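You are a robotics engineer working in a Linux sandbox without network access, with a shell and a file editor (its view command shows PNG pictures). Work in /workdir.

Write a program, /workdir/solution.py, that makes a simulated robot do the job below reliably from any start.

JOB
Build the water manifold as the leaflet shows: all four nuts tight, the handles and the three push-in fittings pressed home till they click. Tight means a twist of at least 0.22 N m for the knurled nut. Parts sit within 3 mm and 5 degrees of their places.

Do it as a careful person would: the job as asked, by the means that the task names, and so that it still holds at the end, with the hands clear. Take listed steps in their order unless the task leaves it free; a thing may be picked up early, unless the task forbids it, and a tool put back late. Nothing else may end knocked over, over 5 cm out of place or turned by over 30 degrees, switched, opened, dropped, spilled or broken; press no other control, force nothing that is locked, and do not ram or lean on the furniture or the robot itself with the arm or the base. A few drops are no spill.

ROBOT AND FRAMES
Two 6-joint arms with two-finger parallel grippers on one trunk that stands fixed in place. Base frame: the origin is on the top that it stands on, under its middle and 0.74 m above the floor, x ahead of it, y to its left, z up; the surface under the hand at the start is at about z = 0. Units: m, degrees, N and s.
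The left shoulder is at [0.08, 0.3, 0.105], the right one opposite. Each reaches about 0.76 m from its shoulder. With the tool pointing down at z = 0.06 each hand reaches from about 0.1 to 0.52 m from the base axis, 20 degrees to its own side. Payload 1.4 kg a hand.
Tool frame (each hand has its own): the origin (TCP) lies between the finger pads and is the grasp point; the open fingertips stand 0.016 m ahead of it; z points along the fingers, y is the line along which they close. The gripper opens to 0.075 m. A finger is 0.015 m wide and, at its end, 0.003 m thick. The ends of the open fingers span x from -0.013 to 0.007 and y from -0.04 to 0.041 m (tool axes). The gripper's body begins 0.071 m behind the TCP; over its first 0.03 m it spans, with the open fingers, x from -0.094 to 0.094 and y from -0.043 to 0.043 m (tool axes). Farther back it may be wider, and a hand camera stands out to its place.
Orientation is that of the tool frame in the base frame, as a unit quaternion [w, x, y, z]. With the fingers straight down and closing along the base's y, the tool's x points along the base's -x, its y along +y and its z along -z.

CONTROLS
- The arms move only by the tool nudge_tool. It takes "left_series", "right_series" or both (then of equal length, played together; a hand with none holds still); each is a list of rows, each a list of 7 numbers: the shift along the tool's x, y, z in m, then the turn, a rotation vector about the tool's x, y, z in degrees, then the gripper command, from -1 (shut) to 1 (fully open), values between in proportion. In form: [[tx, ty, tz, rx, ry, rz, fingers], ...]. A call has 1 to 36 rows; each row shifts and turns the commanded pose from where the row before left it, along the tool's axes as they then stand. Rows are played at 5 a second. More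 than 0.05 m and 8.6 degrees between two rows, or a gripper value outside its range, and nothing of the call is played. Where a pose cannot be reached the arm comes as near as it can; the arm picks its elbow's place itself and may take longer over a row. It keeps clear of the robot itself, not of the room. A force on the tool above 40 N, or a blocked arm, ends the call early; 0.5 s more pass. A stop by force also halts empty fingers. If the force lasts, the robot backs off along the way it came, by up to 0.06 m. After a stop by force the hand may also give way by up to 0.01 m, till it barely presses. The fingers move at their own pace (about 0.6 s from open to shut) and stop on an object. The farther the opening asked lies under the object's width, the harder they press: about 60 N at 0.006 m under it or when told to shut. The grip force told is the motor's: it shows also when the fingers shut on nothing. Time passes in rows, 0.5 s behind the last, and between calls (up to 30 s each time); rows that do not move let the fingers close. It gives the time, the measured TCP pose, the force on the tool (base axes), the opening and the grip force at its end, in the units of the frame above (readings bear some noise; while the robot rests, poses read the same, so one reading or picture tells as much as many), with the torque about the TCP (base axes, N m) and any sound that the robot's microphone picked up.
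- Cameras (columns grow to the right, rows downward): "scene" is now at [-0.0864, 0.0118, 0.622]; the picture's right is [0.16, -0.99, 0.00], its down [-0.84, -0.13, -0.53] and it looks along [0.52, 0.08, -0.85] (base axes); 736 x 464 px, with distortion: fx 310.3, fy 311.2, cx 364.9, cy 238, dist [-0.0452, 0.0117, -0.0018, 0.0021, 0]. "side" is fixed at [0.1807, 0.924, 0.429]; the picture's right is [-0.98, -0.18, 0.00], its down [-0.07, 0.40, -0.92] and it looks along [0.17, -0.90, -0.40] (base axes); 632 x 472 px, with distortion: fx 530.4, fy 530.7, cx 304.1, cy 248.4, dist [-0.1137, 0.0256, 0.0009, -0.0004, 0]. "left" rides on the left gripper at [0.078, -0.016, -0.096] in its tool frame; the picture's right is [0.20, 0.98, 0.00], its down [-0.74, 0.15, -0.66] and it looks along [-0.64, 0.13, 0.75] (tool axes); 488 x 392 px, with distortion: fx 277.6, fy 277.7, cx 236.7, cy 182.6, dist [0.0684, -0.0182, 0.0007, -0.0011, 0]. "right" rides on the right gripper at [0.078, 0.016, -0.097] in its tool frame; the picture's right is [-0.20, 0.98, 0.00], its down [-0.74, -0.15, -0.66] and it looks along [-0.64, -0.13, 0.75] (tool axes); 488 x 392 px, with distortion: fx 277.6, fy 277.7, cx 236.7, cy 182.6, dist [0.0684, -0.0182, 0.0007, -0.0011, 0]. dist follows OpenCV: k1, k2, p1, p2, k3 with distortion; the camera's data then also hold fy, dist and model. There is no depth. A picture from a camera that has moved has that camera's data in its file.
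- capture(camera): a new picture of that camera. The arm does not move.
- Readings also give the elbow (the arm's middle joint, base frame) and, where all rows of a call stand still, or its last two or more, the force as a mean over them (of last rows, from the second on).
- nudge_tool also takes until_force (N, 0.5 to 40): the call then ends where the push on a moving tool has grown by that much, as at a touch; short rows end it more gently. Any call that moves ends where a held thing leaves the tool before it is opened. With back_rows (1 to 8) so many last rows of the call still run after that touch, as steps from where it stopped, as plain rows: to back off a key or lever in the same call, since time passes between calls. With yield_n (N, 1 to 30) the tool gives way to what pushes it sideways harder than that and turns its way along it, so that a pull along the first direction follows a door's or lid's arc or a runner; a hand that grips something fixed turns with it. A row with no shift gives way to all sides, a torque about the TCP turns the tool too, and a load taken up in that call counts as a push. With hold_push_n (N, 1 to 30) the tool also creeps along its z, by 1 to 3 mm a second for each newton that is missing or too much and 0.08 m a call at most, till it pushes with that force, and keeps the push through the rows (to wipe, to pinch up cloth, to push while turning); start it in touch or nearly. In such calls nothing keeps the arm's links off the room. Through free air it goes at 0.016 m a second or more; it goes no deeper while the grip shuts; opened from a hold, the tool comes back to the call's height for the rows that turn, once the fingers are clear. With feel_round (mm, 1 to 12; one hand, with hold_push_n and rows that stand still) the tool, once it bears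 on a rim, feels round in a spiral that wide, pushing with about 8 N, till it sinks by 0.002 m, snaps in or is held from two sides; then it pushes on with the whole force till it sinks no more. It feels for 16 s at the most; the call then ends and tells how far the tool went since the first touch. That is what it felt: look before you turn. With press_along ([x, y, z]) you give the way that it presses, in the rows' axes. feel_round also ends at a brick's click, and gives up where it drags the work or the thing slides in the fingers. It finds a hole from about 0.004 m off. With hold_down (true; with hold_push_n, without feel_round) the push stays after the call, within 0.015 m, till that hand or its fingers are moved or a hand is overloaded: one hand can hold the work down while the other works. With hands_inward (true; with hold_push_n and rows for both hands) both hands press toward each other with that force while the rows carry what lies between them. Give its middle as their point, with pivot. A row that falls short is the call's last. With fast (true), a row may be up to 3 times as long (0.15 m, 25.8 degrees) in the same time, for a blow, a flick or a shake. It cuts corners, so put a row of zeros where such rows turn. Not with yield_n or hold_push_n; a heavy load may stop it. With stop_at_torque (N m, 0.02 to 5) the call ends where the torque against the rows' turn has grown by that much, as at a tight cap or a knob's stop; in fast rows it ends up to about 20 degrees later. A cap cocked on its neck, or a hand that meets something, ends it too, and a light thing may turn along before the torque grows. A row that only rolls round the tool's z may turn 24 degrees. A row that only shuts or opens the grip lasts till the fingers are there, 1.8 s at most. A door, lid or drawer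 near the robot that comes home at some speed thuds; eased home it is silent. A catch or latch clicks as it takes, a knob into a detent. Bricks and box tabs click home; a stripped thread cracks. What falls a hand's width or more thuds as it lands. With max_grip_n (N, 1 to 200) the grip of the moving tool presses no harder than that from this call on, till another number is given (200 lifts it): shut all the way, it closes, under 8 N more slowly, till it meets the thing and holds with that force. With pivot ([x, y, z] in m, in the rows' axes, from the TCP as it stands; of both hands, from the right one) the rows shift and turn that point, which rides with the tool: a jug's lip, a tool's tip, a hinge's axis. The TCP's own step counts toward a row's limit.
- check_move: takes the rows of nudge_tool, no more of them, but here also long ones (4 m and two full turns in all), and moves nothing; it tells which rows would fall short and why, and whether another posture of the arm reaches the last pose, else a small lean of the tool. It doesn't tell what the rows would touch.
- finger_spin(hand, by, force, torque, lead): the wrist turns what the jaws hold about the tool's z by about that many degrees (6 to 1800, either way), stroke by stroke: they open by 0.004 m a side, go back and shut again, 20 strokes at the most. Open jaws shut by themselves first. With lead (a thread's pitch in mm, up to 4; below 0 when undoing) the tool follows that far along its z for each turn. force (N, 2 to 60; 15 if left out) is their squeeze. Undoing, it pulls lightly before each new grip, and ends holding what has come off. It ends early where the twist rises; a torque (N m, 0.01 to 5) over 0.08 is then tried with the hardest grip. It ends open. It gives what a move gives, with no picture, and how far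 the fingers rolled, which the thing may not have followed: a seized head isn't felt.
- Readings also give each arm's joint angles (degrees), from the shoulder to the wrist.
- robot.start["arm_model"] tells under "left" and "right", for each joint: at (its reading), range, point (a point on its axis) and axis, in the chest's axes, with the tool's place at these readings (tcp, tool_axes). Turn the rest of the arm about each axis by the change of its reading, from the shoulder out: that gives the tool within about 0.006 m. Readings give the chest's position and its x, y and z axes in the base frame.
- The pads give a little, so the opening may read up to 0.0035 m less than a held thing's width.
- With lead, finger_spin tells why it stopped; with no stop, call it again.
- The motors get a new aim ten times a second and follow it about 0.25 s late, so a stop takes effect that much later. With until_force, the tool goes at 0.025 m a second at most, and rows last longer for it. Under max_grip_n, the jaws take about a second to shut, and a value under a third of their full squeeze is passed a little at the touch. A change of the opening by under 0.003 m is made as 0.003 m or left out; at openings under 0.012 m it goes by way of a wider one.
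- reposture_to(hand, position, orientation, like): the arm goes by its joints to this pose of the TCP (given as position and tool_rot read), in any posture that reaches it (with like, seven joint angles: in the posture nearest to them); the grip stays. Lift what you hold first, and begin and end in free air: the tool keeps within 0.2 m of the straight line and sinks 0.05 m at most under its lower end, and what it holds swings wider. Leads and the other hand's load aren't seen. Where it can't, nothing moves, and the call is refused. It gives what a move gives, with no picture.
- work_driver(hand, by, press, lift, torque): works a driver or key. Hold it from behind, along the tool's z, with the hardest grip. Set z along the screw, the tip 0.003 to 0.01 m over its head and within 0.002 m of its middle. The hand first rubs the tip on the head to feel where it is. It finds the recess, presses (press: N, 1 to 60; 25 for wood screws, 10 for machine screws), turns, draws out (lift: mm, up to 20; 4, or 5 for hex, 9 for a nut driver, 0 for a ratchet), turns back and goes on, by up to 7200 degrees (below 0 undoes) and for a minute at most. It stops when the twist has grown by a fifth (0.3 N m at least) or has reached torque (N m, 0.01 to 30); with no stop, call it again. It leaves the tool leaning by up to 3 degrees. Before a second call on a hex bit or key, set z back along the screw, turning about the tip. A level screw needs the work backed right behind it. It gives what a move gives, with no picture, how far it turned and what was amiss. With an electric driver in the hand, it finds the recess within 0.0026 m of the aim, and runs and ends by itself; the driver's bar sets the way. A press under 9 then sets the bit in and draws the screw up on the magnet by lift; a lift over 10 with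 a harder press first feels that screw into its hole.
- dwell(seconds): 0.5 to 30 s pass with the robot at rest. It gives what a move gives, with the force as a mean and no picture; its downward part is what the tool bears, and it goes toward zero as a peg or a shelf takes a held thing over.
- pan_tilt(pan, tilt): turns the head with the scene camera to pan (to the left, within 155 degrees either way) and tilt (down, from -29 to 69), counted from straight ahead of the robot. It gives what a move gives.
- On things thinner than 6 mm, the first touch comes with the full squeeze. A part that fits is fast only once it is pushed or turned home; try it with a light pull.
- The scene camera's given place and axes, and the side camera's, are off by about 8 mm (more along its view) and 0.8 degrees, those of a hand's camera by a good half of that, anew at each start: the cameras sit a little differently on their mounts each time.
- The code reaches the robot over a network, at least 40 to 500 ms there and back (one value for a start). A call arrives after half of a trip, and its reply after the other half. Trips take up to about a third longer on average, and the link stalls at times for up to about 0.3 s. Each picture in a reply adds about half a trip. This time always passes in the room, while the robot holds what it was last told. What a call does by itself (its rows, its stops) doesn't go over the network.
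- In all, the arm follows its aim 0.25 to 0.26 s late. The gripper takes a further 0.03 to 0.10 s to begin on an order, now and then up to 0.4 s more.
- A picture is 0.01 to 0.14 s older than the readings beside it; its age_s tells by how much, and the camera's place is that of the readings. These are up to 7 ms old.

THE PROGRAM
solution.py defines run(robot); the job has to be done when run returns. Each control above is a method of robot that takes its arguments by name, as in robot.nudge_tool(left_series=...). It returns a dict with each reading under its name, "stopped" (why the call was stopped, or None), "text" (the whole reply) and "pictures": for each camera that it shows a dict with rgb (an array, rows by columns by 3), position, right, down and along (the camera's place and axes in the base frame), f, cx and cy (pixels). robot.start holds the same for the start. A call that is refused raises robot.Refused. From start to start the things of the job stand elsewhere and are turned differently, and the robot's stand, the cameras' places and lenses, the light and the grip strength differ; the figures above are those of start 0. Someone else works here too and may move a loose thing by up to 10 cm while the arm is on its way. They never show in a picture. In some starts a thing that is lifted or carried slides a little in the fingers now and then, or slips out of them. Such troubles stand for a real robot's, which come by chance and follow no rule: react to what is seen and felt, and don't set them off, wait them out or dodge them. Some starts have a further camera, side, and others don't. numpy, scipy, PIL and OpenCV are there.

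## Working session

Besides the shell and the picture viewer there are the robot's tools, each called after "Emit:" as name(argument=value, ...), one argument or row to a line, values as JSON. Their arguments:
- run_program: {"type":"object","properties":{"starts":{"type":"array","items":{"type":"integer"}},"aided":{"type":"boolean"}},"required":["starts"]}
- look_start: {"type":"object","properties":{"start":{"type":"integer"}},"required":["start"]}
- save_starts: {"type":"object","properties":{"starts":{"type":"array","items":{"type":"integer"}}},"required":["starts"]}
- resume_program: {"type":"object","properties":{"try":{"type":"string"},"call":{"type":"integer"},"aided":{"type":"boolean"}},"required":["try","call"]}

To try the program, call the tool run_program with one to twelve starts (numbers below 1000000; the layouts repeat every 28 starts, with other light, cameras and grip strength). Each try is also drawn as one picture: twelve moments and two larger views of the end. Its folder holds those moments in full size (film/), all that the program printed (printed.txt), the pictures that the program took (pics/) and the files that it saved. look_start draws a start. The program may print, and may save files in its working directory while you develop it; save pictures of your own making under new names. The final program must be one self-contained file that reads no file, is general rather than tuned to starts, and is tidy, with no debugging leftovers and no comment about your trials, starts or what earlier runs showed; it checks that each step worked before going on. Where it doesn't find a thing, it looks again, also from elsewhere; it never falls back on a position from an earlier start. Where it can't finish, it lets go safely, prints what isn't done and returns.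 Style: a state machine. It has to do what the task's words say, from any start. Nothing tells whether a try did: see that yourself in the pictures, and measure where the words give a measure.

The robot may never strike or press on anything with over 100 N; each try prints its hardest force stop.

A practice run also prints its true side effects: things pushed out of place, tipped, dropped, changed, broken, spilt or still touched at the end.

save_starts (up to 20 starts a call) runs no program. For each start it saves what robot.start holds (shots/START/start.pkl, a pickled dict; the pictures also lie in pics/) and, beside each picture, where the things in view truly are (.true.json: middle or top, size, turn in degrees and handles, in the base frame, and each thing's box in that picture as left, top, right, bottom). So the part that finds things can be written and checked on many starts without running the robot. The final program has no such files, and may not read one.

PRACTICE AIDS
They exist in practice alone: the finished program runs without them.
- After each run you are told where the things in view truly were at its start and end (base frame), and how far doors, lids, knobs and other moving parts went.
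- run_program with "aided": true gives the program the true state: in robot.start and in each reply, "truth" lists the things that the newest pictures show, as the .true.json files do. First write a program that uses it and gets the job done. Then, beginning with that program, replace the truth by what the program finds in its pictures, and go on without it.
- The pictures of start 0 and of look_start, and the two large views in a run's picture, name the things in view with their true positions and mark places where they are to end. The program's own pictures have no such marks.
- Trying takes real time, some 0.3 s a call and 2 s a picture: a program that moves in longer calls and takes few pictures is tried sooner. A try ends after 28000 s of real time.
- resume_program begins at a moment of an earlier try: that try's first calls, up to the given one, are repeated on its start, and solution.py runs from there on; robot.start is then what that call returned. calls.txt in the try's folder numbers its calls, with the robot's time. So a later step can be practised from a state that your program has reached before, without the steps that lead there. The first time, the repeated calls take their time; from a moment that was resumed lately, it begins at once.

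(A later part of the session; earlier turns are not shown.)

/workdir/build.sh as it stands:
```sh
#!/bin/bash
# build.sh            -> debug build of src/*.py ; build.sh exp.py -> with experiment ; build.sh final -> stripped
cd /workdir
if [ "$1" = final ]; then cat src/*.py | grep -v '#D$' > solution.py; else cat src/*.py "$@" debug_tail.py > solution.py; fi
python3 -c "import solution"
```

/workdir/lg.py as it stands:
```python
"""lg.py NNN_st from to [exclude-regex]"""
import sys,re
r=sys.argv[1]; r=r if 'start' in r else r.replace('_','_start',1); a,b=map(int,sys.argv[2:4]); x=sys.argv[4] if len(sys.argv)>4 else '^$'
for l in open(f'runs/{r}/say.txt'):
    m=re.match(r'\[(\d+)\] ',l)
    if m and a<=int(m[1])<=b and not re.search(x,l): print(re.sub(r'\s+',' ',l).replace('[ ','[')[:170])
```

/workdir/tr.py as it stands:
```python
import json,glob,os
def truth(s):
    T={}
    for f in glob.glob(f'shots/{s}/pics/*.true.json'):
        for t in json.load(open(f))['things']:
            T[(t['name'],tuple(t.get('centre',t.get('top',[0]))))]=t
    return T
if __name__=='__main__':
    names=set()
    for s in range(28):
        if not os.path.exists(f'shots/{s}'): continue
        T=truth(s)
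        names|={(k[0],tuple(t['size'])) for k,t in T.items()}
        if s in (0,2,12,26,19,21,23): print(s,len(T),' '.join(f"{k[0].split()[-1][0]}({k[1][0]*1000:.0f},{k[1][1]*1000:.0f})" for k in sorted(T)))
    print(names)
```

```bash
cd /workdir; cat src/80_job.py
```

```text
# ---------------------------------------------------------------------------- the job

class Job:
    """The state machine. Each state does one step, checks it, and returns the next state."""
    PATIENCE = 7                    # troubles over one slot before the job is given up
    TIGHT = 0.22                    # N m
    PRESSES = (14, 22, 30, 36)      # N, tried in turn until a part clicks
    FAULTS = (ArithmeticError, AttributeError, LookupError, TypeError, ValueError, cv2.error)

    def __init__(self, robot):
        self.mishaps = (Trouble, robot.Refused, *self.FAULTS)
        self.cell = Cell(robot)
        self.planner = Planner(self.cell)
        self.arm = self.cell.arms[0]
        self.slot = self.cell.slots[0]
        self.errand = Errand()
        self.yaw = 0.0              # heading of the hand where it now works
        self.stroke = None          # swivels where the strokes on a nut begin and end
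        self.running_twist = 0.0    # what the twist reads while a nut runs freely
        self.glances, self.calibrated = [], []

    def run(self):
        state = self.glance
        while state:
            say('STATE', state.__name__, self.arm.name, self.slot, 't', max(arm.reply['t'] for arm in self.cell.arms))  #D
            try:
                state = state()
            except self.mishaps as trouble:
                if not isinstance(trouble, Trouble): say(_tb.format_exc())  #D
                print("%s, %s: %s" % (self.slot, state.__name__, trouble))
                say('TROUBLE', trouble)  #D
                self.slot.troubles += 1
                state = self.recover
            if state and self.slot.troubles > self.PATIENCE:
                state = self.give_up

    # -- getting to know the place

    def glance(self):
        """Keeps a picture of the places that the arms will hide once they are parked."""
        self.glances.append(self.cell.overlook(0, 60))
        return self.survey

    def survey(self):
        """Looks the bench over from the head, with the arms out of the way."""
        cell = self.cell
        cell.park_arms()
        located = False
        for pan, tilt in ((-3, 58), (-35, 52), (35, 56), (0, 40), (0, 69)):
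            picture, camera = cell.overlook(pan, tilt)
            if cell.locate_board(picture, camera):
                cell.review(picture, camera)
                view = cell.discover_far(picture, camera)
                cell.bench, located = cell.bench if located else view, True
                if cell.missing(self.slot.kind) <= 0:
                    break
        if not located:
            raise Trouble("the manifold is not in sight")
        if self.glances:
            cell.discover_far(*self.glances.pop())
        return self.calibrate

    def calibrate(self):
        """Learns each arm's errors from its camera's pictures of its own fingers and of the board."""
        cell = self.cell
        for arm in cell.arms:
            if arm in self.calibrated:
                continue
            self.arm, good = arm, 0
            views = ((280, 0, 0, 75), (250, -20, 25, 50), (240, 20, -30, 30), (230, 0, 0, 60), (260, -30, 0, 40))
            for distance, swivel, roll, jaws in views:
                tool = self.planner.viewpoint(arm, carry(cell.board(), [0, 0, 50]), distance, swivel * arm.side, roll)
                if tool is not None and good < 3:
                    arm.jaws = jaws
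                    cell.go(arm, tool)
                    picture = arm.capture()
                    if cell.sight_fingers(arm, picture).accepted:
                        good += cell.sight_board(cell.hide_hand(arm, picture), arm.camera).accepted
            say(arm.name, *[cell.belief[arm.name, k] for k in ('offsets', 'sag', 'stand', 'mount')], cell.belief['board'])  #D
            if good < 2:
                raise Trouble("the %s hand's camera does not show its fingers and the board" % arm.name)
            self.calibrated.append(arm)
        return self.choose

    def comb(self):
        """Seeks a missing part with the hands' cameras, from the likeliest place outward."""
        cell, kind = self.cell, self.slot.kind
        missing = cell.missing(kind)
        fellows = [cell.belief[part][:2] for part in cell.parts if part.kind is kind] or [cell.board()[:2, 3]]
        for point, views in self.planner.search_spots(np.r_[cell.last_seen.get(kind, fellows[-1]), 0]):
            arms = sorted(cell.arms, key=lambda arm: abs(arm.distance(point) - 380) - 80 * (arm is self.arm))
            for arm, view in itertools.product(arms, views):
                tool = self.planner.viewpoint(arm, point, **view)
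                if tool is not None:
                    self.arm, arm.jaws = arm, WIDEST
                    cell.go(arm, tool)
                    picture = cell.look(arm)
                    cell.sight_board(picture, arm.camera)
                    cell.discover_near(arm, picture, point, kind if kind in cell.dropped | {CARTRIDGE} else None)
                    break
            if cell.missing(kind) < missing:
                return self.choose
        self.slot.troubles += 2
        raise Trouble("a %s is nowhere in sight" % kind.name)

    def choose(self):
        if self.arm.load:
            return self.carry
        waiting = [slot for slot in self.cell.slots if not slot.done]
        if not waiting:
            return self.finish
        waiting = [slot for slot in waiting if slot.kind is waiting[0].kind]
        self.slot = max(waiting, key=lambda slot: slot.part is not None)
        if not any(slot.troubles for slot in waiting):
            for arm in self.cell.arms:
                arm.shyness = 0.0
        if self.slot.part:
            return self.revisit
        if not self.cell.loose(self.slot.kind):
            return self.comb
        self.errand = self.planner.errand(waiting)
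        self.arm, self.slot = self.errand.arm, self.errand.slot
        self.slot.troubles += 0.25
        say('errand', self.errand.cost, self.arm.name, self.errand.pitch, self.cell.place(self.errand.part), self.slot, self.errand.stopover)  #D
        return self.approach

    # -- taking a part

    def grasp_pose(self, share):
        """The tool round the errand's part, or a share of the way up to where it is clear of it."""
        part = self.errand.part
        tool = self.cell.frame(part) @ pose(axes=rz(self.yaw)) @ inverse(self.errand.grip.hold(self.errand.pitch))
        return part.kind.over(tool, share)

    def part_shows(self):
        """Checks the errand's part in the hand's picture, and seeks it nearby if it is not there."""
        cell, arm, part = self.cell, self.arm, self.errand.part
        picture, place = cell.look(arm), cell.place(part)
        if cell.sight_close(arm, picture, part):
            return True
        cell.dismiss(part)
        cell.discover_near(arm, picture, place, part.kind if part.kind in cell.dropped else None)
        return False

    def approach(self):
        cell, arm, part, grip = self.cell, self.arm, self.errand.part, self.errand.grip
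        _, self.yaw = self.planner.on_bench(arm, part, grip.hold(self.errand.pitch), cell.frame(part), grip.width)
        arm.jaws = grip.width + (10 if part.fallen else 16)
        cell.go(arm, self.grasp_pose(1))
        if self.part_shows():
            return self.grasp
        return self.survey if cell.missing(part.kind) > 0 else self.choose

    def grasp(self):
        cell, arm, part = self.cell, self.arm, self.errand.part
        arm.settle(self.grasp_pose(1), 0.7)
        arm.glide(self.grasp_pose(0.2), 6)
        if not self.part_shows():
            raise Trouble("the part is gone from under the hand")
        for vigour in (0.3, 0.4, 0.5):
            arm.settle(self.grasp_pose(0), vigour)
            error = unscrew(inverse(arm.tool()) @ self.grasp_pose(0))
            say('  grasp err', error)  #D
            if (np.abs(error[:3]) < [1.2, 2.0, 2.0]).all():
                break
        hold = inverse(arm.tool()) @ cell.frame(part) @ pose(axes=rz(self.yaw))
        hold[1, 3] = 0
        arm.set_jaws(0, max_grip_n=200)
        width = self.errand.grip.width
        arm.take(part, np.clip(arm.opening + 1, width, 2 * part.kind.radius) if part.fallen else width, hold)
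        st(arm, 'gripped')  #D
        arm.check_load()
        arm.glide(part.kind.over(arm.tool(), 1), 5)
        arm.check_load()
        return self.carry

    # -- putting it in its place

    def carry(self):
        cell, arm = self.cell, self.arm
        if self.errand.stopover is not None:
            return self.set_down
        _, self.yaw = self.planner.on_board(arm, self.slot, arm.hold())
        if self.yaw is None:
            return self.set_down
        cell.go(arm, arm.above(self.slot_pose(self.slot.kind.entry + 14), 18))
        arm.check_load()
        cell.sight_load(arm, arm.capture())
        say('  carried', unscrew(arm.hold() @ inverse(self.slot.kind.hold(self.errand.pitch))))  #D
        return self.align

    def slot_pose(self, height):
        """The tool when its load stands upright over the slot, with its lower end at this height."""
        return pose(self.cell.above(self.slot, height), rz(self.yaw)) @ inverse(self.arm.hold())

    def align(self):
        arm, entry = self.arm, self.slot.kind.entry
        for attempt in range(7):
            height = entry + (5 if attempt else 10)
            arm.settle(self.slot_pose(height), 0.6 if attempt else 1.0)
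            arm.check_load()
            self.cell.look_at_board(arm, by_feel=self.slot.troubles > 1)
            error = (arm.tool() @ arm.hold())[:2, 3] - self.cell.above(self.slot, 0)[:2]
            say('  align', error, 'hold', unscrew(arm.hold() @ inverse(self.slot.kind.hold(self.errand.pitch)))); tru(self.cell, arm)  #D
            if attempt and norm(error) < 0.45 + 0.2 * attempt:
                return self.insert
        raise Trouble("the hand does not come to rest over the place")

    def insert(self):
        """Lowers the part into its guide and on to its seat. Where it sticks, it is shaken and tried all round."""
        arm, kind = self.arm, self.slot.kind
        shifts = np.r_[np.zeros((1, 3)), circle(2.0, 0, 6), circle(3.5, 0, 8)] @ rz(self.yaw).T
        for height in (kind.entry - 8, kind.home - 3):
            arm.glide(self.slot_pose(height), 2)
            st(arm, 'down %.0f' % height)  #D
            for shift in shifts:
                arm.check_load()
                if arm.load_height() < max(height, kind.home) + 3.5 + 0.5 * shift.any():
                    break
                arm.settle(shifted(self.slot_pose(height), shift), 0.6, free=False)
                st(arm, 'shaken')  #D
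            if arm.load_height() > max(height, kind.home) + 4.5:
                raise Trouble("the part does not go down")
        return self.press if kind.clicks else self.release

    def press(self):
        arm, joints = self.arm, self.arm.joints
        for force in self.PRESSES:
            arm.bear(joints, force)
            st(arm, 'pressed %d' % force); tru(self.cell, arm)  #D
            if "snap" in arm.sounds:
                break
        arm.bear(joints, 0)
        st(arm, 'eased')  #D
        if "snap" not in arm.sounds:
            raise Trouble("the part does not click")
        return self.release

    def leave_in_slot(self):
        arm, slot = self.arm, self.slot
        slot.part, slot.clicked, arm.load = arm.load, "snap" in arm.sounds, None
        slot.part.home, slot.part.fallen = pose([slot.x, slot.y, slot.kind.home]), False

    def release(self):
        arm, slot = self.arm, self.slot
        arm.relax()
        self.leave_in_slot()
        arm.set_jaws(slot.kind.width + 12)
        arm.withdraw(slot.kind.clearance)
        arm.set_jaws(WIDEST)
        return self.inspect

    def revisit(self):
        """Takes a hand back to where it can see the slot."""
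        point = self.cell.above(self.slot, self.slot.kind.home + 20)
        for arm in sorted(self.cell.arms, key=lambda arm: arm.distance(point)):
            for distance in (190, 220, 250):
                tool = self.planner.viewpoint(arm, point, distance)
                if tool is not None:
                    self.arm, arm.jaws = arm, WIDEST
                    self.cell.go(arm, tool)
                    return self.inspect
        raise Trouble("no hand can get a view of the place")

    def inspect(self):
        cell, slot, part = self.cell, self.slot, self.slot.part
        offset = cell.sight_fitted(cell.look_at_board(self.arm), part)
        tru(cell, at=cell.place(slot.part))  #D
        if offset is None:
            slot.part = None
            cell.forget(part)
            return self.comb
        if offset[2] > 4.5 or (slot.kind.clicks and not slot.clicked):
            slot.part = None
            cell.put(part, shifted(cell.frame(part), offset[:3]), 1)
            raise Trouble("the part is not home")
        if slot.kind is NUT:
            return self.reach_nut
        slot.done = True
        return self.choose

    def set_down(self):
        """Leaves the load on a free place of the bench."""
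        cell, arm, part = self.cell, self.arm, self.arm.load
        cell.sight_load(arm, arm.capture())
        near = arm.tool()[:3, 3] if self.errand.stopover is None else self.errand.stopover
        frame = self.planner.leaving_pose(arm, near)
        cell.go(arm, part.kind.over(frame @ inverse(arm.hold()), 1))
        arm.check_load()
        cell.sight_load(arm, arm.capture())
        tool = frame @ inverse(arm.hold())
        arm.settle(shifted(tool, 12 * UP), 0.7)
        arm.glide(shifted(tool, -7 * UP), 2)
        arm.check_load()
        st(arm, 'set down'); tru(cell, arm)  #D
        arm.relax()
        cell.put(part, part.kind.settled((arm.tool() @ arm.hold())[:3, 3], frame[:3, 2]), 5)
        arm.load = None
        arm.set_jaws(arm.load_width + 16)
        arm.glide(part.kind.over(tool, 1), 5)
        self.part_shows()
        return self.choose

    # -- screwing a nut tight

    def nut_pose(self, swivel, rise=0.0):
        return self.planner.round_nut(self.arm, self.slot, self.errand.pitch, swivel, rise)

    def swivel_to(self, swivel, rise=0.0, **options):
        """Turns the hand about the nut's axis."""
        arm = self.arm
        now = turn_vector(arm.aim[:3, :3] @ arm.aim_for(self.nut_pose(0))[:3, :3].T)[2]
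        swivels = np.linspace(now, swivel, int(abs(swivel - now) / 7.5) + 2)
        aims = [arm.aim_for(self.nut_pose(one, rise)) for one in swivels[1:]]
        return arm.follow(arm.line_to(aims[0], 6.0) + aims[1:], **options)

    def reach_nut(self):
        cell = self.cell
        arm, pitch, *self.stroke = self.planner.strokes(self.slot)
        say('strokes', arm.name, pitch, *self.stroke)  #D
        self.arm, self.errand = arm, Errand(0, arm, pitch, self.slot.part, self.slot)
        arm.jaws = WIDEST
        cell.go(arm, arm.above(self.nut_pose(0), 40))
        cell.look_at_board(arm)
        arm.jaws = NUT.width + 18
        arm.settle(arm.above(self.nut_pose(0), 32), 0.6)
        arm.glide(self.nut_pose(0), 5)
        cell.look_at_board(arm)
        return self.screw_down

    def screw_down(self):
        """Turns the nut stroke by stroke until it is seen to be down and the twist rises.
        The grip is so light that the fingers slip long before the thread could suffer."""
        arm, part, (begin, end) = self.arm, self.slot.part, self.stroke
        idle = 0
        while idle < 900:
            self.swivel_to(begin)
            arm.set_jaws(0, max_grip_n=22)
            stopped = self.swivel_to(end, -3, expect_stop=True, stop_at_torque=0.3)["stopped"]
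            st(arm, 'stroke'); tru(self.cell, arm, only='nut')  #D
            self.running_twist = self.running_twist if stopped else arm.twist()
            arm.set_jaws(NUT.width + 18)
            idle += begin - end
            if stopped or idle >= 650:
                self.swivel_to(0)
                offset = self.cell.sight_fitted(self.cell.look_at_board(arm), part)
                if offset is None:
                    raise Trouble("the nut does not show")
                part.home[2, 3] += offset[2]
                if stopped and part.home[2, 3] < NUT_TIGHT_Z + 2.5:
                    return self.tighten
                idle = 0 if offset[2] < -1.2 else idle
        return self.restart_thread

    def restart_thread(self):
        """A nut that does not go down is turned back until its thread can take anew."""
        begin, end = self.stroke
        for _ in range(2):
            self.swivel_to(end)
            self.arm.set_jaws(0, max_grip_n=45)
            self.swivel_to(begin, -3)
            self.arm.set_jaws(NUT.width + 18)
        self.swivel_to(0)
        raise Trouble("the nut does not go down")

    def tighten(self):
        """Turns on in small steps with a firmer grip until the twist is measured to be well past tight."""
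        arm, (begin, end) = self.arm, self.stroke
        swivels = np.arange(min(begin, 30), end, -2.5)[:28]
        self.swivel_to(swivels[0])
        arm.settle(self.nut_pose(swivels[0]), 0.4)
        arm.set_jaws(0, max_grip_n=38)
        friction, proofs = np.clip(self.running_twist, 0.1, 0.25), 0
        for swivel in swivels[1:]:
            arm.follow([arm.aim_for(self.nut_pose(swivel))] * 3)
            st(arm, 'more %.0f' % swivel); tru(self.cell, arm, only='nut')  #D
            proofs += arm.twist() - friction > 1.5 * self.TIGHT
            if proofs == 2:
                self.slot.done, self.slot.twist = True, arm.twist() - friction
                break
        arm.relax()
        arm.set_jaws(NUT.width + 18)
        self.swivel_to(0)
        arm.withdraw(45)
        if not self.slot.done:
            raise Trouble("the nut does not take the twist")
        return self.choose

    # -- troubles, and the end

    def recover(self):
        """Gets the hand into free air, and goes to find out anew how things stand."""
        cell, arm, state = self.cell, self.arm, self.survey
        arm.relax()
        arm.follow([arm.aim] * 5, expect_stop=True)
        if arm.load and arm.holds() and "snap" not in arm.sounds and arm.withdraw(45) and arm.holds():
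            return state
        if arm.load:
            arm.relax()
            frame = arm.tool() @ arm.hold()
            if norm((frame[:3, 3] - cell.above(self.slot, 0))[:2]) < 15:
                self.leave_in_slot()
                state = self.revisit
            else:
                cell.put(arm.load, frame, 0)
                cell.forget(arm.load)
                cell.dropped.add(arm.load.kind)
                arm.load, state = None, self.comb
        arm.set_jaws(max(arm.jaws, arm.opening + 12))
        arm.withdraw(45)
        return state

    def give_up(self):
        for step in (self.recover, self.set_down, self.cell.park_arms):
            try:
                if step != self.set_down or self.arm.load:
                    step()
            except self.mishaps as trouble:
                print("while letting go: %s" % trouble)
        self.report()

    def finish(self):
        self.cell.park_arms()
        self.report()

    def report(self):
        slots = self.cell.slots
        print("%d of %d parts are fitted and seen to be home; %d have clicked; the nuts took %s N m." % (
            sum(slot.done for slot in slots), len(slots), sum(slot.clicked for slot in slots),
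            ", ".join("%.2f" % slot.twist for slot in slots if slot.kind is NUT)))
        if not all(slot.done for slot in slots):
            print("Not done: " + ", ".join(str(slot) for slot in slots if not slot.done))


def run(robot):
    Job(robot).run()
```

```bash
cd /workdir; grep -n STATE runs/020_start17/say.txt | awk 'NR<=70 && NR>=15' | cut -c1-120; grep -c STATE runs/020_start17/say.txt; tail -12 runs/020_start17/say.txt | cut -c1-220
```

```text
101:[73] STATE comb right nut (cold pipe, right) t 231.70
106:[75] STATE choose right nut (cold pipe, right) t 237.60
108:[75] STATE approach right nut (hot pipe, left) t 237.60
113:[78] STATE survey right nut (hot pipe, left) t 256.70
222:[90] STATE calibrate right nut (hot pipe, left) t 271.80
223:[90] STATE choose right nut (hot pipe, left) t 271.80
228:[90] STATE approach left nut (cold pipe, left) t 271.80
230:[93] STATE grasp left nut (cold pipe, left) t 298.80
234:[99] STATE carry left nut (cold pipe, left) t 309.90
238:[102] STATE align left nut (cold pipe, left) t 319.40
254:[108] STATE insert left nut (cold pipe, left) t 328.90
257:[110] STATE release left nut (cold pipe, left) t 335.70
258:[114] STATE inspect left nut (cold pipe, left) t 341.60
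262:[115] STATE reach_nut left nut (cold pipe, left) t 341.60
266:[124] STATE screw_down right nut (cold pipe, left) t 378.50
288:[158] STATE tighten right nut (cold pipe, left) t 501.90
307:[174] STATE choose right nut (cold pipe, left) t 526.10
308:[174] STATE revisit right nut (cold pipe, left) t 526.10
309:[175] STATE inspect right nut (cold pipe, left) t 529.10
313:[176] STATE reach_nut right nut (cold pipe, left) t 529.10
317:[181] STATE screw_down right nut (cold pipe, left) t 538.30
323:[187] STATE tighten right nut (cold pipe, left) t 551.10
342:[203] STATE choose right nut (cold pipe, left) t 575.20
343:[203] STATE revisit right nut (cold pipe, left) t 575.20
344:[204] STATE inspect right nut (cold pipe, left) t 578.20
348:[205] STATE reach_nut right nut (cold pipe, left) t 578.20
352:[210] STATE screw_down right nut (cold pipe, left) t 587.50
358:[216] STATE tighten right nut (cold pipe, left) t 600.30
377:[232] STATE choose right nut (cold pipe, left) t 625.00
378:[232] STATE revisit right nut (cold pipe, left) t 625.00
379:[233] STATE inspect right nut (cold pipe, left) t 628.00
383:[234] STATE reach_nut right nut (cold pipe, left) t 628.00
387:[239] STATE screw_down right nut (cold pipe, left) t 637.20
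393:[245] STATE tighten right nut (cold pipe, left) t 649.90
410:[260] STATE choose right nut (cold pipe, left) t 673.70
411:[260] STATE revisit right nut (cold pipe, left) t 673.70
412:[261] STATE inspect right nut (cold pipe, left) t 676.90
416:[262] STATE reach_nut right nut (cold pipe, left) t 676.90
420:[267] STATE screw_down right nut (cold pipe, left) t 686.00
426:[273] STATE tighten right nut (cold pipe, left) t 699.00
445:[289] STATE choose right nut (cold pipe, left) t 723.90
446:[289] STATE revisit right nut (cold pipe, left) t 723.90
447:[290] STATE inspect right nut (cold pipe, left) t 726.80
451:[291] STATE reach_nut right nut (cold pipe, left) t 726.80
455:[296] STATE screw_down right nut (cold pipe, left) t 736.20
461:[302] STATE tighten right nut (cold pipe, left) t 749.10
480:[318] STATE choose right nut (cold pipe, left) t 773.70
481:[318] STATE revisit right nut (cold pipe, left) t 773.70
482:[319] STATE inspect right nut (cold pipe, left) t 776.70
486:[320] STATE reach_nut right nut (cold pipe, left) t 776.70
490:[325] STATE screw_down right nut (cold pipe, left) t 785.90
496:[331] STATE tighten right nut (cold pipe, left) t 798.70
515:[347] STATE choose right nut (cold pipe, left) t 823.60
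516:[347] STATE revisit right nut (cold pipe, left) t 823.60
517:[348] STATE inspect right nut (cold pipe, left) t 826.70
521:[349] STATE reach_nut right nut (cold pipe, left) t 826.70
3611
[17443]      truth knurled nut [265. -60.  85.] yaw -160.00 tilt 0 [0.072, 0.099]
[17447] STATE choose right nut (cold pipe, left) t 29978.70
[17447] STATE revisit right nut (cold pipe, left) t 29978.70
[17448] STATE inspect right nut (cold pipe, left) t 29981.70
[17449]   see board ok 0.69 n527 vis0.43 m0 [-0.2  0.   0.4 -0.  -0.   0. ]
[17449]   fitted nut 0.88 [-0.8 -0.8  0.7  1.5 -1.1 -0. ] 73.85
[17449]      truth knurled nut [265. -60.  85.] yaw -160.00 tilt 0 [0.072, 0.099]
[17449] STATE reach_nut right nut (cold pipe, left) t 29981.70
[17449] strokes right 0 110 -110
[17451]   see board ok 0.70 n536 vis0.44 m4 [ 1.2 -0.1  0.2  0.1  0.3 -0.1]
[17454]   see board ok 0.70 n500 vis0.38 m1 [-0.4  0.3 -0.  -0.1 -0.   0. ]
[17454] STATE screw_down right nut (cold pipe, left) t 29990.90
```

```bash
cd /workdir; python3 lg.py 020_3 238 260 | cut -c1-200 | head -70; grep -E "DROPPED|RECOVERED|STILL|GIVING UP|TROUBLE" runs/020_start2/say.txt | tail -n +17 | cut -c1-160
```

```text
[241] DROPPED valve cartridge [0.214, -0.286, 0.015] -83.00 83 
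[241] TROUBLE the fingers, 0 mm apart, do not hold the cartridge 
[241] STATE recover right cartridge (hot pipe, right) t 698.20 
[242] forget cartridge [288.2 -312.6 74. ] 
[244] STATE comb right cartridge (hot pipe, right) t 706.10 
[247] see board ok 0.70 n240 vis0.33 m1 [-0.6 -0.2 0.2 0. -0.1 0.1] 
[247] stray cartridge 68 0.58 [248.5 -278.9 10.1 189.5 85. ] 
[247] see cartridge ok 0.64 n62 vis0.57 m0 [-0.1 0.1 0. -0.8 -1.2 -0.1] 
[247] found cartridge [248.6 -278.9 10.2 -171.3 86. ] 
[247] STATE choose right cartridge (hot pipe, right) t 717.70 
[247] forget cartridge [248.6 -278.9 10.2] 
[247] TROUBLE no hand can get at what looks like a fallen cartridge 
[247] STATE recover right cartridge (hot pipe, left) t 717.70 
[250] STATE survey right cartridge (hot pipe, left) t 725.40 
[254] see board ok 0.69 n379 vis0.75 m0 [-0.2 -0.4 -1.3 -0.1 0. 0. ] 
[254] locate [533.6 -73.4 -0.5] 0.96 
[254] locate [533.6 -73.5 -0.5] 0.96 
[254] see arrester ok 0.89 n41 vis1.00 m0 [-0.1 0.8 -0. -0. -0. 0. ] 
[254] see gauge ok 0.59 n32 vis1.00 m0 [-0.1 0. 0.6 -0. 0. -0. ] 
[254] see vent ok 0.91 n45 vis0.94 m0 [-0.1 -0. 0.7 -0. 0. -0. ] 
[254] see cartridge ok 0.78 n43 vis0.81 m0 [-0.1 0.1 0.2 0. -0. 0. ] 
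[254] see cartridge ok 0.82 n47 vis0.84 m0 [-0. -0.1 0.5 0. 0. -0. ] 
[254] see red handle ok 0.99 n33 vis0.92 m0 [0. 0.1 0. -0. -0. 0. ] 
[254] see red handle ok 0.98 n33 vis0.97 m0 [0.1 0.1 0.1 -0. -0. 0. ] 
[254] see blue handle ok 0.99 n35 vis0.92 m0 [0. -0. 0.1 -0. -0. 0. ] 
[254] see blue handle ok 0.99 n38 vis0.93 m0 [0.2 -0.1 -0.1 -0. -0. 0. ] 
[254] see ring ok 0.96 n48 vis1.00 m0 [-0. 0.1 0.2 0. 0. -0. ] 
[254] see ring ok 0.93 n44 vis1.00 m0 [-0.1 -0. 0.2 0. 0. -0. ] 
[254] see ring ok 0.88 n40 vis1.00 m0 [0.1 -0. 0.2 0. 0. -0. ] 
[254] see ring ok 0.89 n41 vis1.00 m0 [0.2 0. 0.3 -0. 0. -0. ] 
[254] see nut ok 0.88 n58 vis1.00 m0 [0.6 0.3 -1.3 0. -0. 0. ] 
[254] see nut ok 0.86 n47 vis1.00 m0 [0.1 -0.2 -0.3 0. -0. 0. ] 
[254] see nut ok 0.77 n45 vis1.00 m0 [0. 0. 0.2 0. 0. -0. ] 
[254] see cartridge ok 0.80 n46 vis0.81 m0 [0.1 -0.7 0. 0. -0. 0. ] 
[254] see nut ok 0.93 n60 vis1.00 m0 [-0.9 0.6 1. 0. -0. 0. ] 
[256] see board ok 0.72 n426 vis0.75 m1 [0.3 0.8 -3.7 -0. -0. -0. ] 
[256] locate [532.5 -72.8 -0.4] 0.96 
[256] locate [532.5 -72.8 -0.4] 0.96 
[256] see arrester ok 0.87 n40 vis1.00 m0 [-0.1 1.3 -0.3 0. -0. -0. ] 
[256] see gauge ok 0.60 n35 vis1.00 m0 [-0.1 0.9 0.2 0. -0. -0. ] 
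[256] see vent ok 0.92 n56 vis0.94 m0 [-0.1 0.8 -0.6 0. -0. -0. ] 
[256] see cartridge ok 0.76 n50 vis0.81 m0 [-0.2 0.3 -0.2 0. -0. 0. ] 
[256] see cartridge ok 0.82 n46 vis0.85 m0 [0. 0.2 0.3 0. -0. 0. ] 
[256] see red handle ok 0.98 n32 vis0.97 m0 [0. 0.1 0.2 -0. 0. -0. ] 
[256] see red handle ok 0.96 n31 vis0.97 m0 [-0.2 0.3 -0. -0. 0. -0. ] 
[256] see blue handle ok 0.98 n49 vis0.94 m0 [0.4 0.6 -0.9 0. -0. -0. ] 
[256] see blue handle ok 0.97 n58 vis0.88 m0 [0.6 0.3 -0.8 -0. -0. -0. ] 
[256] see ring ok 0.97 n54 vis1.00 m0 [-0. 0.4 -0.4 -0. -0. -0. ] 
[256] see ring ok 0.96 n54 vis1.00 m0 [0.1 0.5 -0.3 -0. -0. -0. ] 
[256] see ring ok 0.95 n54 vis1.00 m0 [-0. 0.2 -0.1 0. 0. -0. ] 
[256] see ring ok 0.97 n54 vis1.00 m0 [0.1 0.2 -0.1 -0. -0. -0. ] 
[256] see nut ok 0.86 n53 vis1.00 m0 [0.5 0.1 -0.6 -0. -0. -0. ] 
[256] see nut ok 0.88 n62 vis1.00 m0 [0.2 0.1 -0.6 0. -0. 0. ] 
[256] see nut ok 0.80 n65 vis1.00 m0 [0.2 0.1 -0.8 0. -0. 0. ] 
[256] see cartridge ok 0.78 n54 vis0.82 m0 [-0.6 -0.6 -0.6 -0. -0. 0. ] 
[256] see nut ok 0.92 n52 vis1.00 m1 [-1.1 1.1 0.1 -0. 0. -0. ] 
[256] see cartridge ok 0.53 n25 vis0.68 m0 [-3.4 5.8 -4.3 0. 0. -0. ] 
[256] found cartridge [227.5 -267.4 0. 0. 0. ] 
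[256] STATE calibrate right cartridge (hot pipe, left) t 735.30 
[256] STATE choose right cartridge (hot pipe, left) t 735.30 
[256] RECOVERED cartridge 
[258] STILL valve cartridge [0.214, -0.286, 0.015] -83.00 83 
[258] table [[3.3 3.3 3.2 3.2] 
[258] errand 1.96 right 10 [287.7 -399.2 0. ] nut (hot pipe, right) None 
[258] STATE approach right nut (hot pipe, right) t 735.30 
```

```bash
cd /workdir; cat src/75_plan.py
```

```text
# ---------------------------------------------------------------------------- planning

@dataclass
class Errand:
    """Which arm takes which part to a slot, or to a stopover from where it can get there."""
    cost: float = np.inf
    arm: Arm = None
    pitch: float = None
    part: Part = None
    slot: Slot = None
    stopover: np.ndarray = None
    grip: Kind = None           # the part's kind, with the width and band by which it is taken

    def __post_init__(self):
        self.grip = self.grip or self.part and self.part.kind


class Planner:
    PITCHES = (10, 15, 20, 25, 30)
    STEEP_PITCHES = (35, 40, 43, 46, 48, 50)
    RIGHTING_PITCHES = (56, -44, 50, 62, -39, -50)      # holds of a fallen part with which it can be stood up,
    CROSSWISE_PITCHES = (85, 73, 97, -62, -75, -88, -100)   # and those with which it can only be laid elsewhere
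    TIPPING_PITCHES = (-135, -142, 142, 150)            # holds of an upturned part with which it can be laid down,
    SHIFTING_PITCHES = (-170, 178, 165)                 # and those with which it can only be put elsewhere
    DETOUR_COST = 14.0
    MARGINS = np.array([3, 3, 6, 2, 3, 3])      # kept from the joints' limits

    def __init__(self, cell):
        self.cell = cell
        self.tried = []         # how and where fallen parts have been reached for

    @staticmethod
    def swivels(arm, place):
        """The headings that a hand can take at a place, each with its cost."""
        return [(1.5 * abs(swivel / 90) ** 1.5, arm.heading(place) + swivel)
                for swivel in sorted(range(-108, 109, 12), key=abs)]

    def stance(self, arm, yaws, poses_for, opening, obstacles, least=2):
        """What it costs at best to take the tool through the poses for one of the yaws, and that yaw."""
        best = (np.inf, None)
        for cost, yaw in yaws:
            if cost >= best[0]:
                break
            room, leeway = np.inf, 3.0
            for tool in poses_for(yaw):
                joints = arm.solve(tool, self.MARGINS, 1)
                room = 0 if joints is None else min(room, arm.room(joints, obstacles, opening))
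                if room <= least:
                    break
                leeway = min(leeway, arm.leeway(joints, self.MARGINS))
            else:
                best = min(best, (cost + 60 / room ** 1.5 + (3 - leeway) / 2, yaw), key=lambda one: one[0])
        return best

    def on_bench(self, arm, part, hold, frame, width=None):
        """The stance for a part at this pose; the yaw is about its own axis.
        Round one that lies, the fingers may brush what it has rolled against."""
        if abs(frame[2, 2]) > 0.75:
            yaws = [(cost, bearing(rz(heading)[:, 0] @ frame[:3, :3] * frame[2, 2]))
                    for cost, heading in self.swivels(arm, frame[:3, 3])]
            opening = part.kind.width + 16
        else:
            yaws, opening = [(abs(roll) / 10, 180 * (hold[0, 2] > 0) + roll) for roll in (0, 9, -9, 18, -18)], width
        return self.stance(arm, yaws, lambda yaw: part.kind.way_in(frame @ pose(axes=rz(yaw)), hold),
                           opening, self.cell.obstacles([part]))

    def on_board(self, arm, slot, hold):
        cell, kind = self.cell, slot.kind
        places = [cell.above(slot, height) for height in (kind.entry + 14, kind.home + 3, kind.home + 14)]
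        return self.stance(arm, self.swivels(arm, places[0]),
                           lambda yaw: [pose(place, rz(yaw)) @ inverse(hold) for place in places],
                           kind.width + 10, cell.obstacles(cell.stack(slot)))

    def free_places(self, part):
        """Places near the board where the head saw bare bench and nothing stands now."""
        cell = self.cell
        bare = cv2.blur(cell.bench.layer("wood", 0), (int(80 / cell.bench.cell),) * 2)[::12, ::12] > 0.85
        places = np.c_[cell.bench.grid[::12, ::12][bare], np.zeros(bare.sum())]
        places = places[(norm(places - cell.board()[:3, 3], axis=1) < 330) & (places[:, 0] > 60)]
        solids = cell.obstacles([part]) + cell.arms[0].base + cell.arms[0].neighbours
        return places[gaps(places + 10 * UP, solids) > 50]

    def errand(self, slots):
        """The next errand for open slots of one kind: the cheapest of the best pairing of parts and slots."""
        cell, kind = self.cell, slots[0].kind
        parts = cell.loose(kind)
        for part in parts:
            if part.fallen:
                return self.righting(part, slots[0])
        grips = [(arm, pitch) for arm in cell.arms for pitch in self.PITCHES + self.STEEP_PITCHES * bool(kind.rest)]
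        putting = np.array([[self.on_board(arm, slot, kind.hold(pitch))[0] + ((pitch - 10) / 10) ** 2
                             for slot in slots] for arm, pitch in grips])

        def costs_from(part, place):
            taking = [self.on_bench(arm, part, kind.hold(pitch), pose(place))[0] if np.isfinite(costs).any() else np.inf
                      for (arm, pitch), costs in zip(grips, putting)]
            return putting + np.array(taking)[:, None]

        costs = np.array([costs_from(part, cell.place(part)) for part in parts])
        table = np.minimum(costs.min(1), self.DETOUR_COST)
        say('  table', table.tolist() and table)  #D
        row, column = min(zip(*linear_sum_assignment(table)), key=lambda pair: table[pair])
        grip = costs[row, :, column].argmin()
        errands = [Errand(costs[row, grip, column], *grips[grip], parts[row], slots[column])]
        if errands[0].cost >= self.DETOUR_COST and not kind.rest:
            errands += [self.ferry(parts[row], slots[column], lambda place: costs_from(parts[row], place)[:, column])]
        best = min(errands, key=lambda errand: errand.cost)
        if not np.isfinite(best.cost):
            raise Trouble("no arm can bring a %s to its place" % kind.name)
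        return best

    def ferry(self, part, slot, costs_from):
        """The errand that sets a part down where it is better to take from."""
        cell, start = self.cell, self.cell.place(part)
        pitches = (-30, -20, -10, 0, 5) + self.PITCHES + self.STEEP_PITCHES
        grips, ways = [grip for grip in part.kind.grips() if grip.band[0] > 0], []
        for arm, pitch, grip in itertools.product(cell.arms, pitches, grips):
            cost, _ = self.on_bench(arm, part, grip.hold(pitch), pose(start))
            ways.append((cost + abs(pitch) / 4 + 4 * (grip is not part.kind), arm, pitch, grip))
        nearest = min(cell.arms, key=lambda arm: arm.distance(cell.above(slot, 0)))
        places = sorted(self.free_places(part),
                        key=lambda place: abs(nearest.distance(place) - 350) + 0.25 * norm(place - start))
        for cost, arm, pitch, grip in sorted(ways, key=lambda way: way[0])[:4]:
            for place in places if np.isfinite(cost) else ():
                if self.resting_pose(arm, part, grip.hold(pitch), place) is not None and costs_from(place).min() < 5:
                    return Errand(cost + 3, arm, pitch, part, slot, place, grip)
        return Errand()

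    def righting(self, part, slot):
        """The errand that picks up a fallen part. One that cannot stand on its own goes straight to its slot."""
        kind, frame, errands = part.kind, self.cell.frame(part), []
        good, poor = ((self.TIPPING_PITCHES, self.SHIFTING_PITCHES) if frame[2, 2] < -0.75
                      else (self.RIGHTING_PITCHES, self.CROSSWISE_PITCHES))
        pitches = good + poor
        tried = [way for way, place in self.tried if norm(place - frame[:3, 3]) < 8]
        for arm, grip, pitch in itertools.product(self.cell.arms, kind.grips(), pitches):
            cost = 2 * self.on_bench(arm, part, grip.hold(pitch), frame, grip.width)[0]
            if np.isfinite(cost) and kind.rest:
                cost += min(self.on_board(arm, slot, grip.hold(pitch))[0], self.DETOUR_COST)
            cost += (min(pitches.index(pitch) / 4, 1.5) + 4.5 * (pitch in poor) if grip is kind
                     else 8 + abs(abs(pitch) - 85) / 10)
            cost += 10 * tried.count((pitch, grip.width))
            errands.append(Errand(cost, arm, pitch, part, slot, None if kind.rest else frame[:3, 3], grip))
        best = min(errands, key=lambda errand: errand.cost)
        if not np.isfinite(best.cost):
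            self.cell.dismiss(part)
            raise Trouble("no hand can get at what looks like a fallen %s" % kind.name)
        self.tried.append(((best.pitch, best.grip.width), frame[:3, 3]))
        return best

    def resting_pose(self, arm, part, hold, place, upright=True):
        """A pose in which the arm can leave a part at the place, or None. It may be askew by so little that it
        falls on its foot, or else on its side, lying so that it can be stood up next."""
        kind, obstacles, way = part.kind, self.cell.obstacles([part]), -np.sign(hold[0, 2])
        next_hold = kind.hold(self.RIGHTING_PITCHES[int(way < 0)])
        topple, shares = bearing([kind.height / 2, kind.radius]), np.array([0, 0.2, 0.4])

        def frame(yaw, tilt):
            return kind.resting(place, rz(yaw) @ ry(way * tilt))

        for tilt in topple * shares if upright else kind.lean + 45 * shares:
            def poses_for(yaw):
                return kind.way_in(frame(yaw, tilt), hold) + (
                    [] if upright else kind.way_in(frame(yaw, kind.lean), next_hold))

            _, yaw = self.stance(arm, self.swivels(arm, place), poses_for, kind.width + 16, obstacles, 10)
            if yaw is not None:
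                return frame(yaw, tilt)
        return None

    def leaving_pose(self, arm, near):
        """The nearest resting pose for the arm's load; failing that, any pose in which it touches the bench."""
        places = sorted(self.free_places(arm.load), key=lambda place: norm(place - near))
        for upright, place in itertools.product([True] * (not arm.load.kind.rest) + [False], places[:6] + places[6::5]):
            frame = self.resting_pose(arm, arm.load, arm.hold(), place, upright)
            if frame is not None:
                return frame
        for place in places:
            frame = arm.load.kind.resting(place, facing(arm.heading(place), 10) @ arm.hold()[:3, :3])
            way = arm.load.kind.way_in(frame, arm.hold())
            if self.stance(arm, [(0, 0)], lambda _: way, arm.opening + 16, self.cell.obstacles())[1] is not None:
                return frame
        raise Trouble("there is no free place in reach")

    def round_nut(self, arm, slot, pitch, swivel, rise=0.0):
        place = self.cell.above(slot, NUT_TIGHT_Z + 2 + rise)
        return pose(place, rz(arm.heading(place) + swivel)) @ inverse(NUT.hold(pitch))

    def strokes(self, slot):
        """The arm and the pitch that give the longest strokes on a nut, and the swivels where these begin and end."""
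        options = []
        for arm, pitch in itertools.product(self.cell.arms, range(0, 25, 4)):
            obstacles = self.cell.obstacles(self.cell.stack(slot))

            def free(swivel):
                joints = arm.solve(self.round_nut(arm, slot, pitch, swivel), self.MARGINS, 1)
                return joints is not None and arm.room(joints, obstacles, NUT.width + 18) > 4

            begin, end = (list(itertools.takewhile(free, range(0, way * 111, way * 10))) for way in (1, -1))
            if len(begin) + len(end) > 7:
                options.append((arm, pitch, begin[-1], end[-1]))
        if not options:
            raise Trouble("no arm has room to turn the nut")
        return max(options, key=lambda option: option[2] - option[3] - 3 * option[1])

    def viewpoint(self, arm, point, distance, swivel=0.0, roll=0.0, steep=False):
        """A free pose from which the hand's camera has the point in clear view, or None.
        A steep view is for a point close to the arm's own foot."""
        obstacles = self.cell.obstacles() + [block([-900, -900, 0], [900, 900, 60])]
        pitches, least = (range(-15, 1, 5), 14) if steep else (range(10, 46, 5), 28)
        for pitch in pitches:
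            axes = facing(arm.heading(point) + swivel, pitch, roll)
            tool = pose(point - axes @ (np.array([78, 0, -96]) + distance * ry(-28)[:, 2]), axes)
            joints = arm.solve(tool, 3.0, 1)
            if joints is not None and arm.room(joints, obstacles, WIDEST) > least:
                return tool
        return None

    def search_spots(self, hint):
        """The points of a search, each with the ways to view it: the hint from three sides, the bench round it,
        the places that the arms' feet hide from the head, and the rest of the bench."""
        grid = hint + list(itertools.product(range(-560, 561, 140), range(-980, 981, 140), [0]))
        local = carry(inverse(self.cell.board()), grid)
        grid = grid[(local[:, 0] > -260) & (local[:, 0] < 380) & (np.abs(local[:, 1]) < 580)]
        feet = [foot_of(side) * [1, 1, 0] + 170 * rz(-side * heading)[:, 0]
                for side in SIDES.values() for heading in (20, 70)]
        grid, feet = (sorted(points, key=lambda point: norm(point - hint)) for points in (grid, feet))
        bench = [(point, [dict(distance=270, swivel=swivel) for swivel in (0, 50, -50)]) for point in grid[1:]]
        return ([(hint, [dict(distance=270, swivel=swivel)]) for swivel in (0, 70, -70)] + bench[:8]
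                + [(point, [dict(distance=230, steep=True)]) for point in feet] + bench[8:])
```

```bash
cd /workdir; cat dry.py | head -40; ./build.sh final; grep -nE "say\(|#D|tru\(|st\(arm|_tb" solution.py | head; awk 'length>120' solution.py | wc -l; wc -l solution.py; python3 -m pyflakes solution.py 2>&1 | head
```

```text
"""kinematic dry run of solution.py on saved layouts (vision stubbed): python3 dry.py [starts]"""
import os
os.environ['OMP_NUM_THREADS']=os.environ['OPENBLAS_NUM_THREADS']='1'
import sys,pickle,time,types,numpy as np,solution as S
from tr import truth
from multiprocessing import Pool
class R:
    class Refused(Exception): pass
    def __init__(s,st):
        s.start=pickle.load(open(f'/workdir/shots/{st}/start.pkl','rb')); s.o=dict(s.start,stopped=None,text='heard: snap'); s.T={};s.n=0;s.pics=0
        for h in S.SIDES:
            q=s.o[h+'_tool_rot']; s.T[h]=S.pose(1000*np.array(s.o[h+'_position']),S.Rotation.from_quat([*q[1:],q[0]]).as_matrix())
    def nudge_tool(s,**k):
        s.n+=1; s.o=dict(s.o,stopped=None)
        for h in S.SIDES:
            for r in k.get(h+'_series',[]):
                assert S.norm(r[:3])<=.05 and S.norm(r[3:6])<=8.6,r
                s.T[h]=s.T[h]@S.screw(np.array(r[:6])*[1e3,1e3,1e3,1,1,1]); s.o['t']+=.2
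                q=S.joints_for(S.SIDES[h],s.T[h]); assert (q>S.LOW).all() and (q<S.HIGH).all(),q
                op=(r[6]+1)*37.5
                s.o[h+'_opening']=(op if op>1 else s.job.slot.kind.width-1)/1e3
            x,y,z,w=S.Rotation.from_matrix(s.T[h][:3,:3]).as_quat(); s.o[h+'_tool_rot']=[w,x,y,z]; s.o[h+'_position']=s.T[h][:3,3]/1e3
            s.o[h+'_torque']=[0,0,.6]
        if 'stop_at_torque' in k: s.o['stopped']='torque'
        s.o['t']+=.8; return s.o
    def pan_tilt(s,**k): return s.o
    def dwell(s,**k): return s.o
    def capture(s,camera): s.pics+=1; return dict(s.o,pictures={camera:s.start['pictures'][camera]})
OK=types.SimpleNamespace(accepted=True,share=1.,outline=types.SimpleNamespace(visible=1))
def layout(st):
    f=f'/workdir/shots/{st}/layout.pkl'
    if not os.path.exists(f):
        c=S.Cell(R(st)); pic,cam=c.overlook(0,0); c.locate_board(pic,cam); c.discover(S.Overview(pic,(-150,-650),(820,650),3.),cam,c.FAR_SLACK)
        P=[(p.kind.name,c.place(p)) for p in c.parts if p.kind.rest]; B=c.board()
        for n,xy in (('vent',(250,260)),('gauge',(155,-65)),('arrester',(175,-170))):
            if n not in dict(P): P.append((n,S.carry(B,[*xy,7])))
        for (n,p) in truth(st):
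            n={'valve cartridge':'cartridge','packing ring':'ring','knurled nut':'nut','valve handle':'handle'}.get(n)
            if n:
                p=1e3*np.array(p)*[1,1,0]; P.append((('blue ' if S.carry(S.inverse(B),p)[1]>0 else 'red ')+n if n=='handle' else n,p))
0
2169 solution.py
python3.13: No module named pyflakes
```

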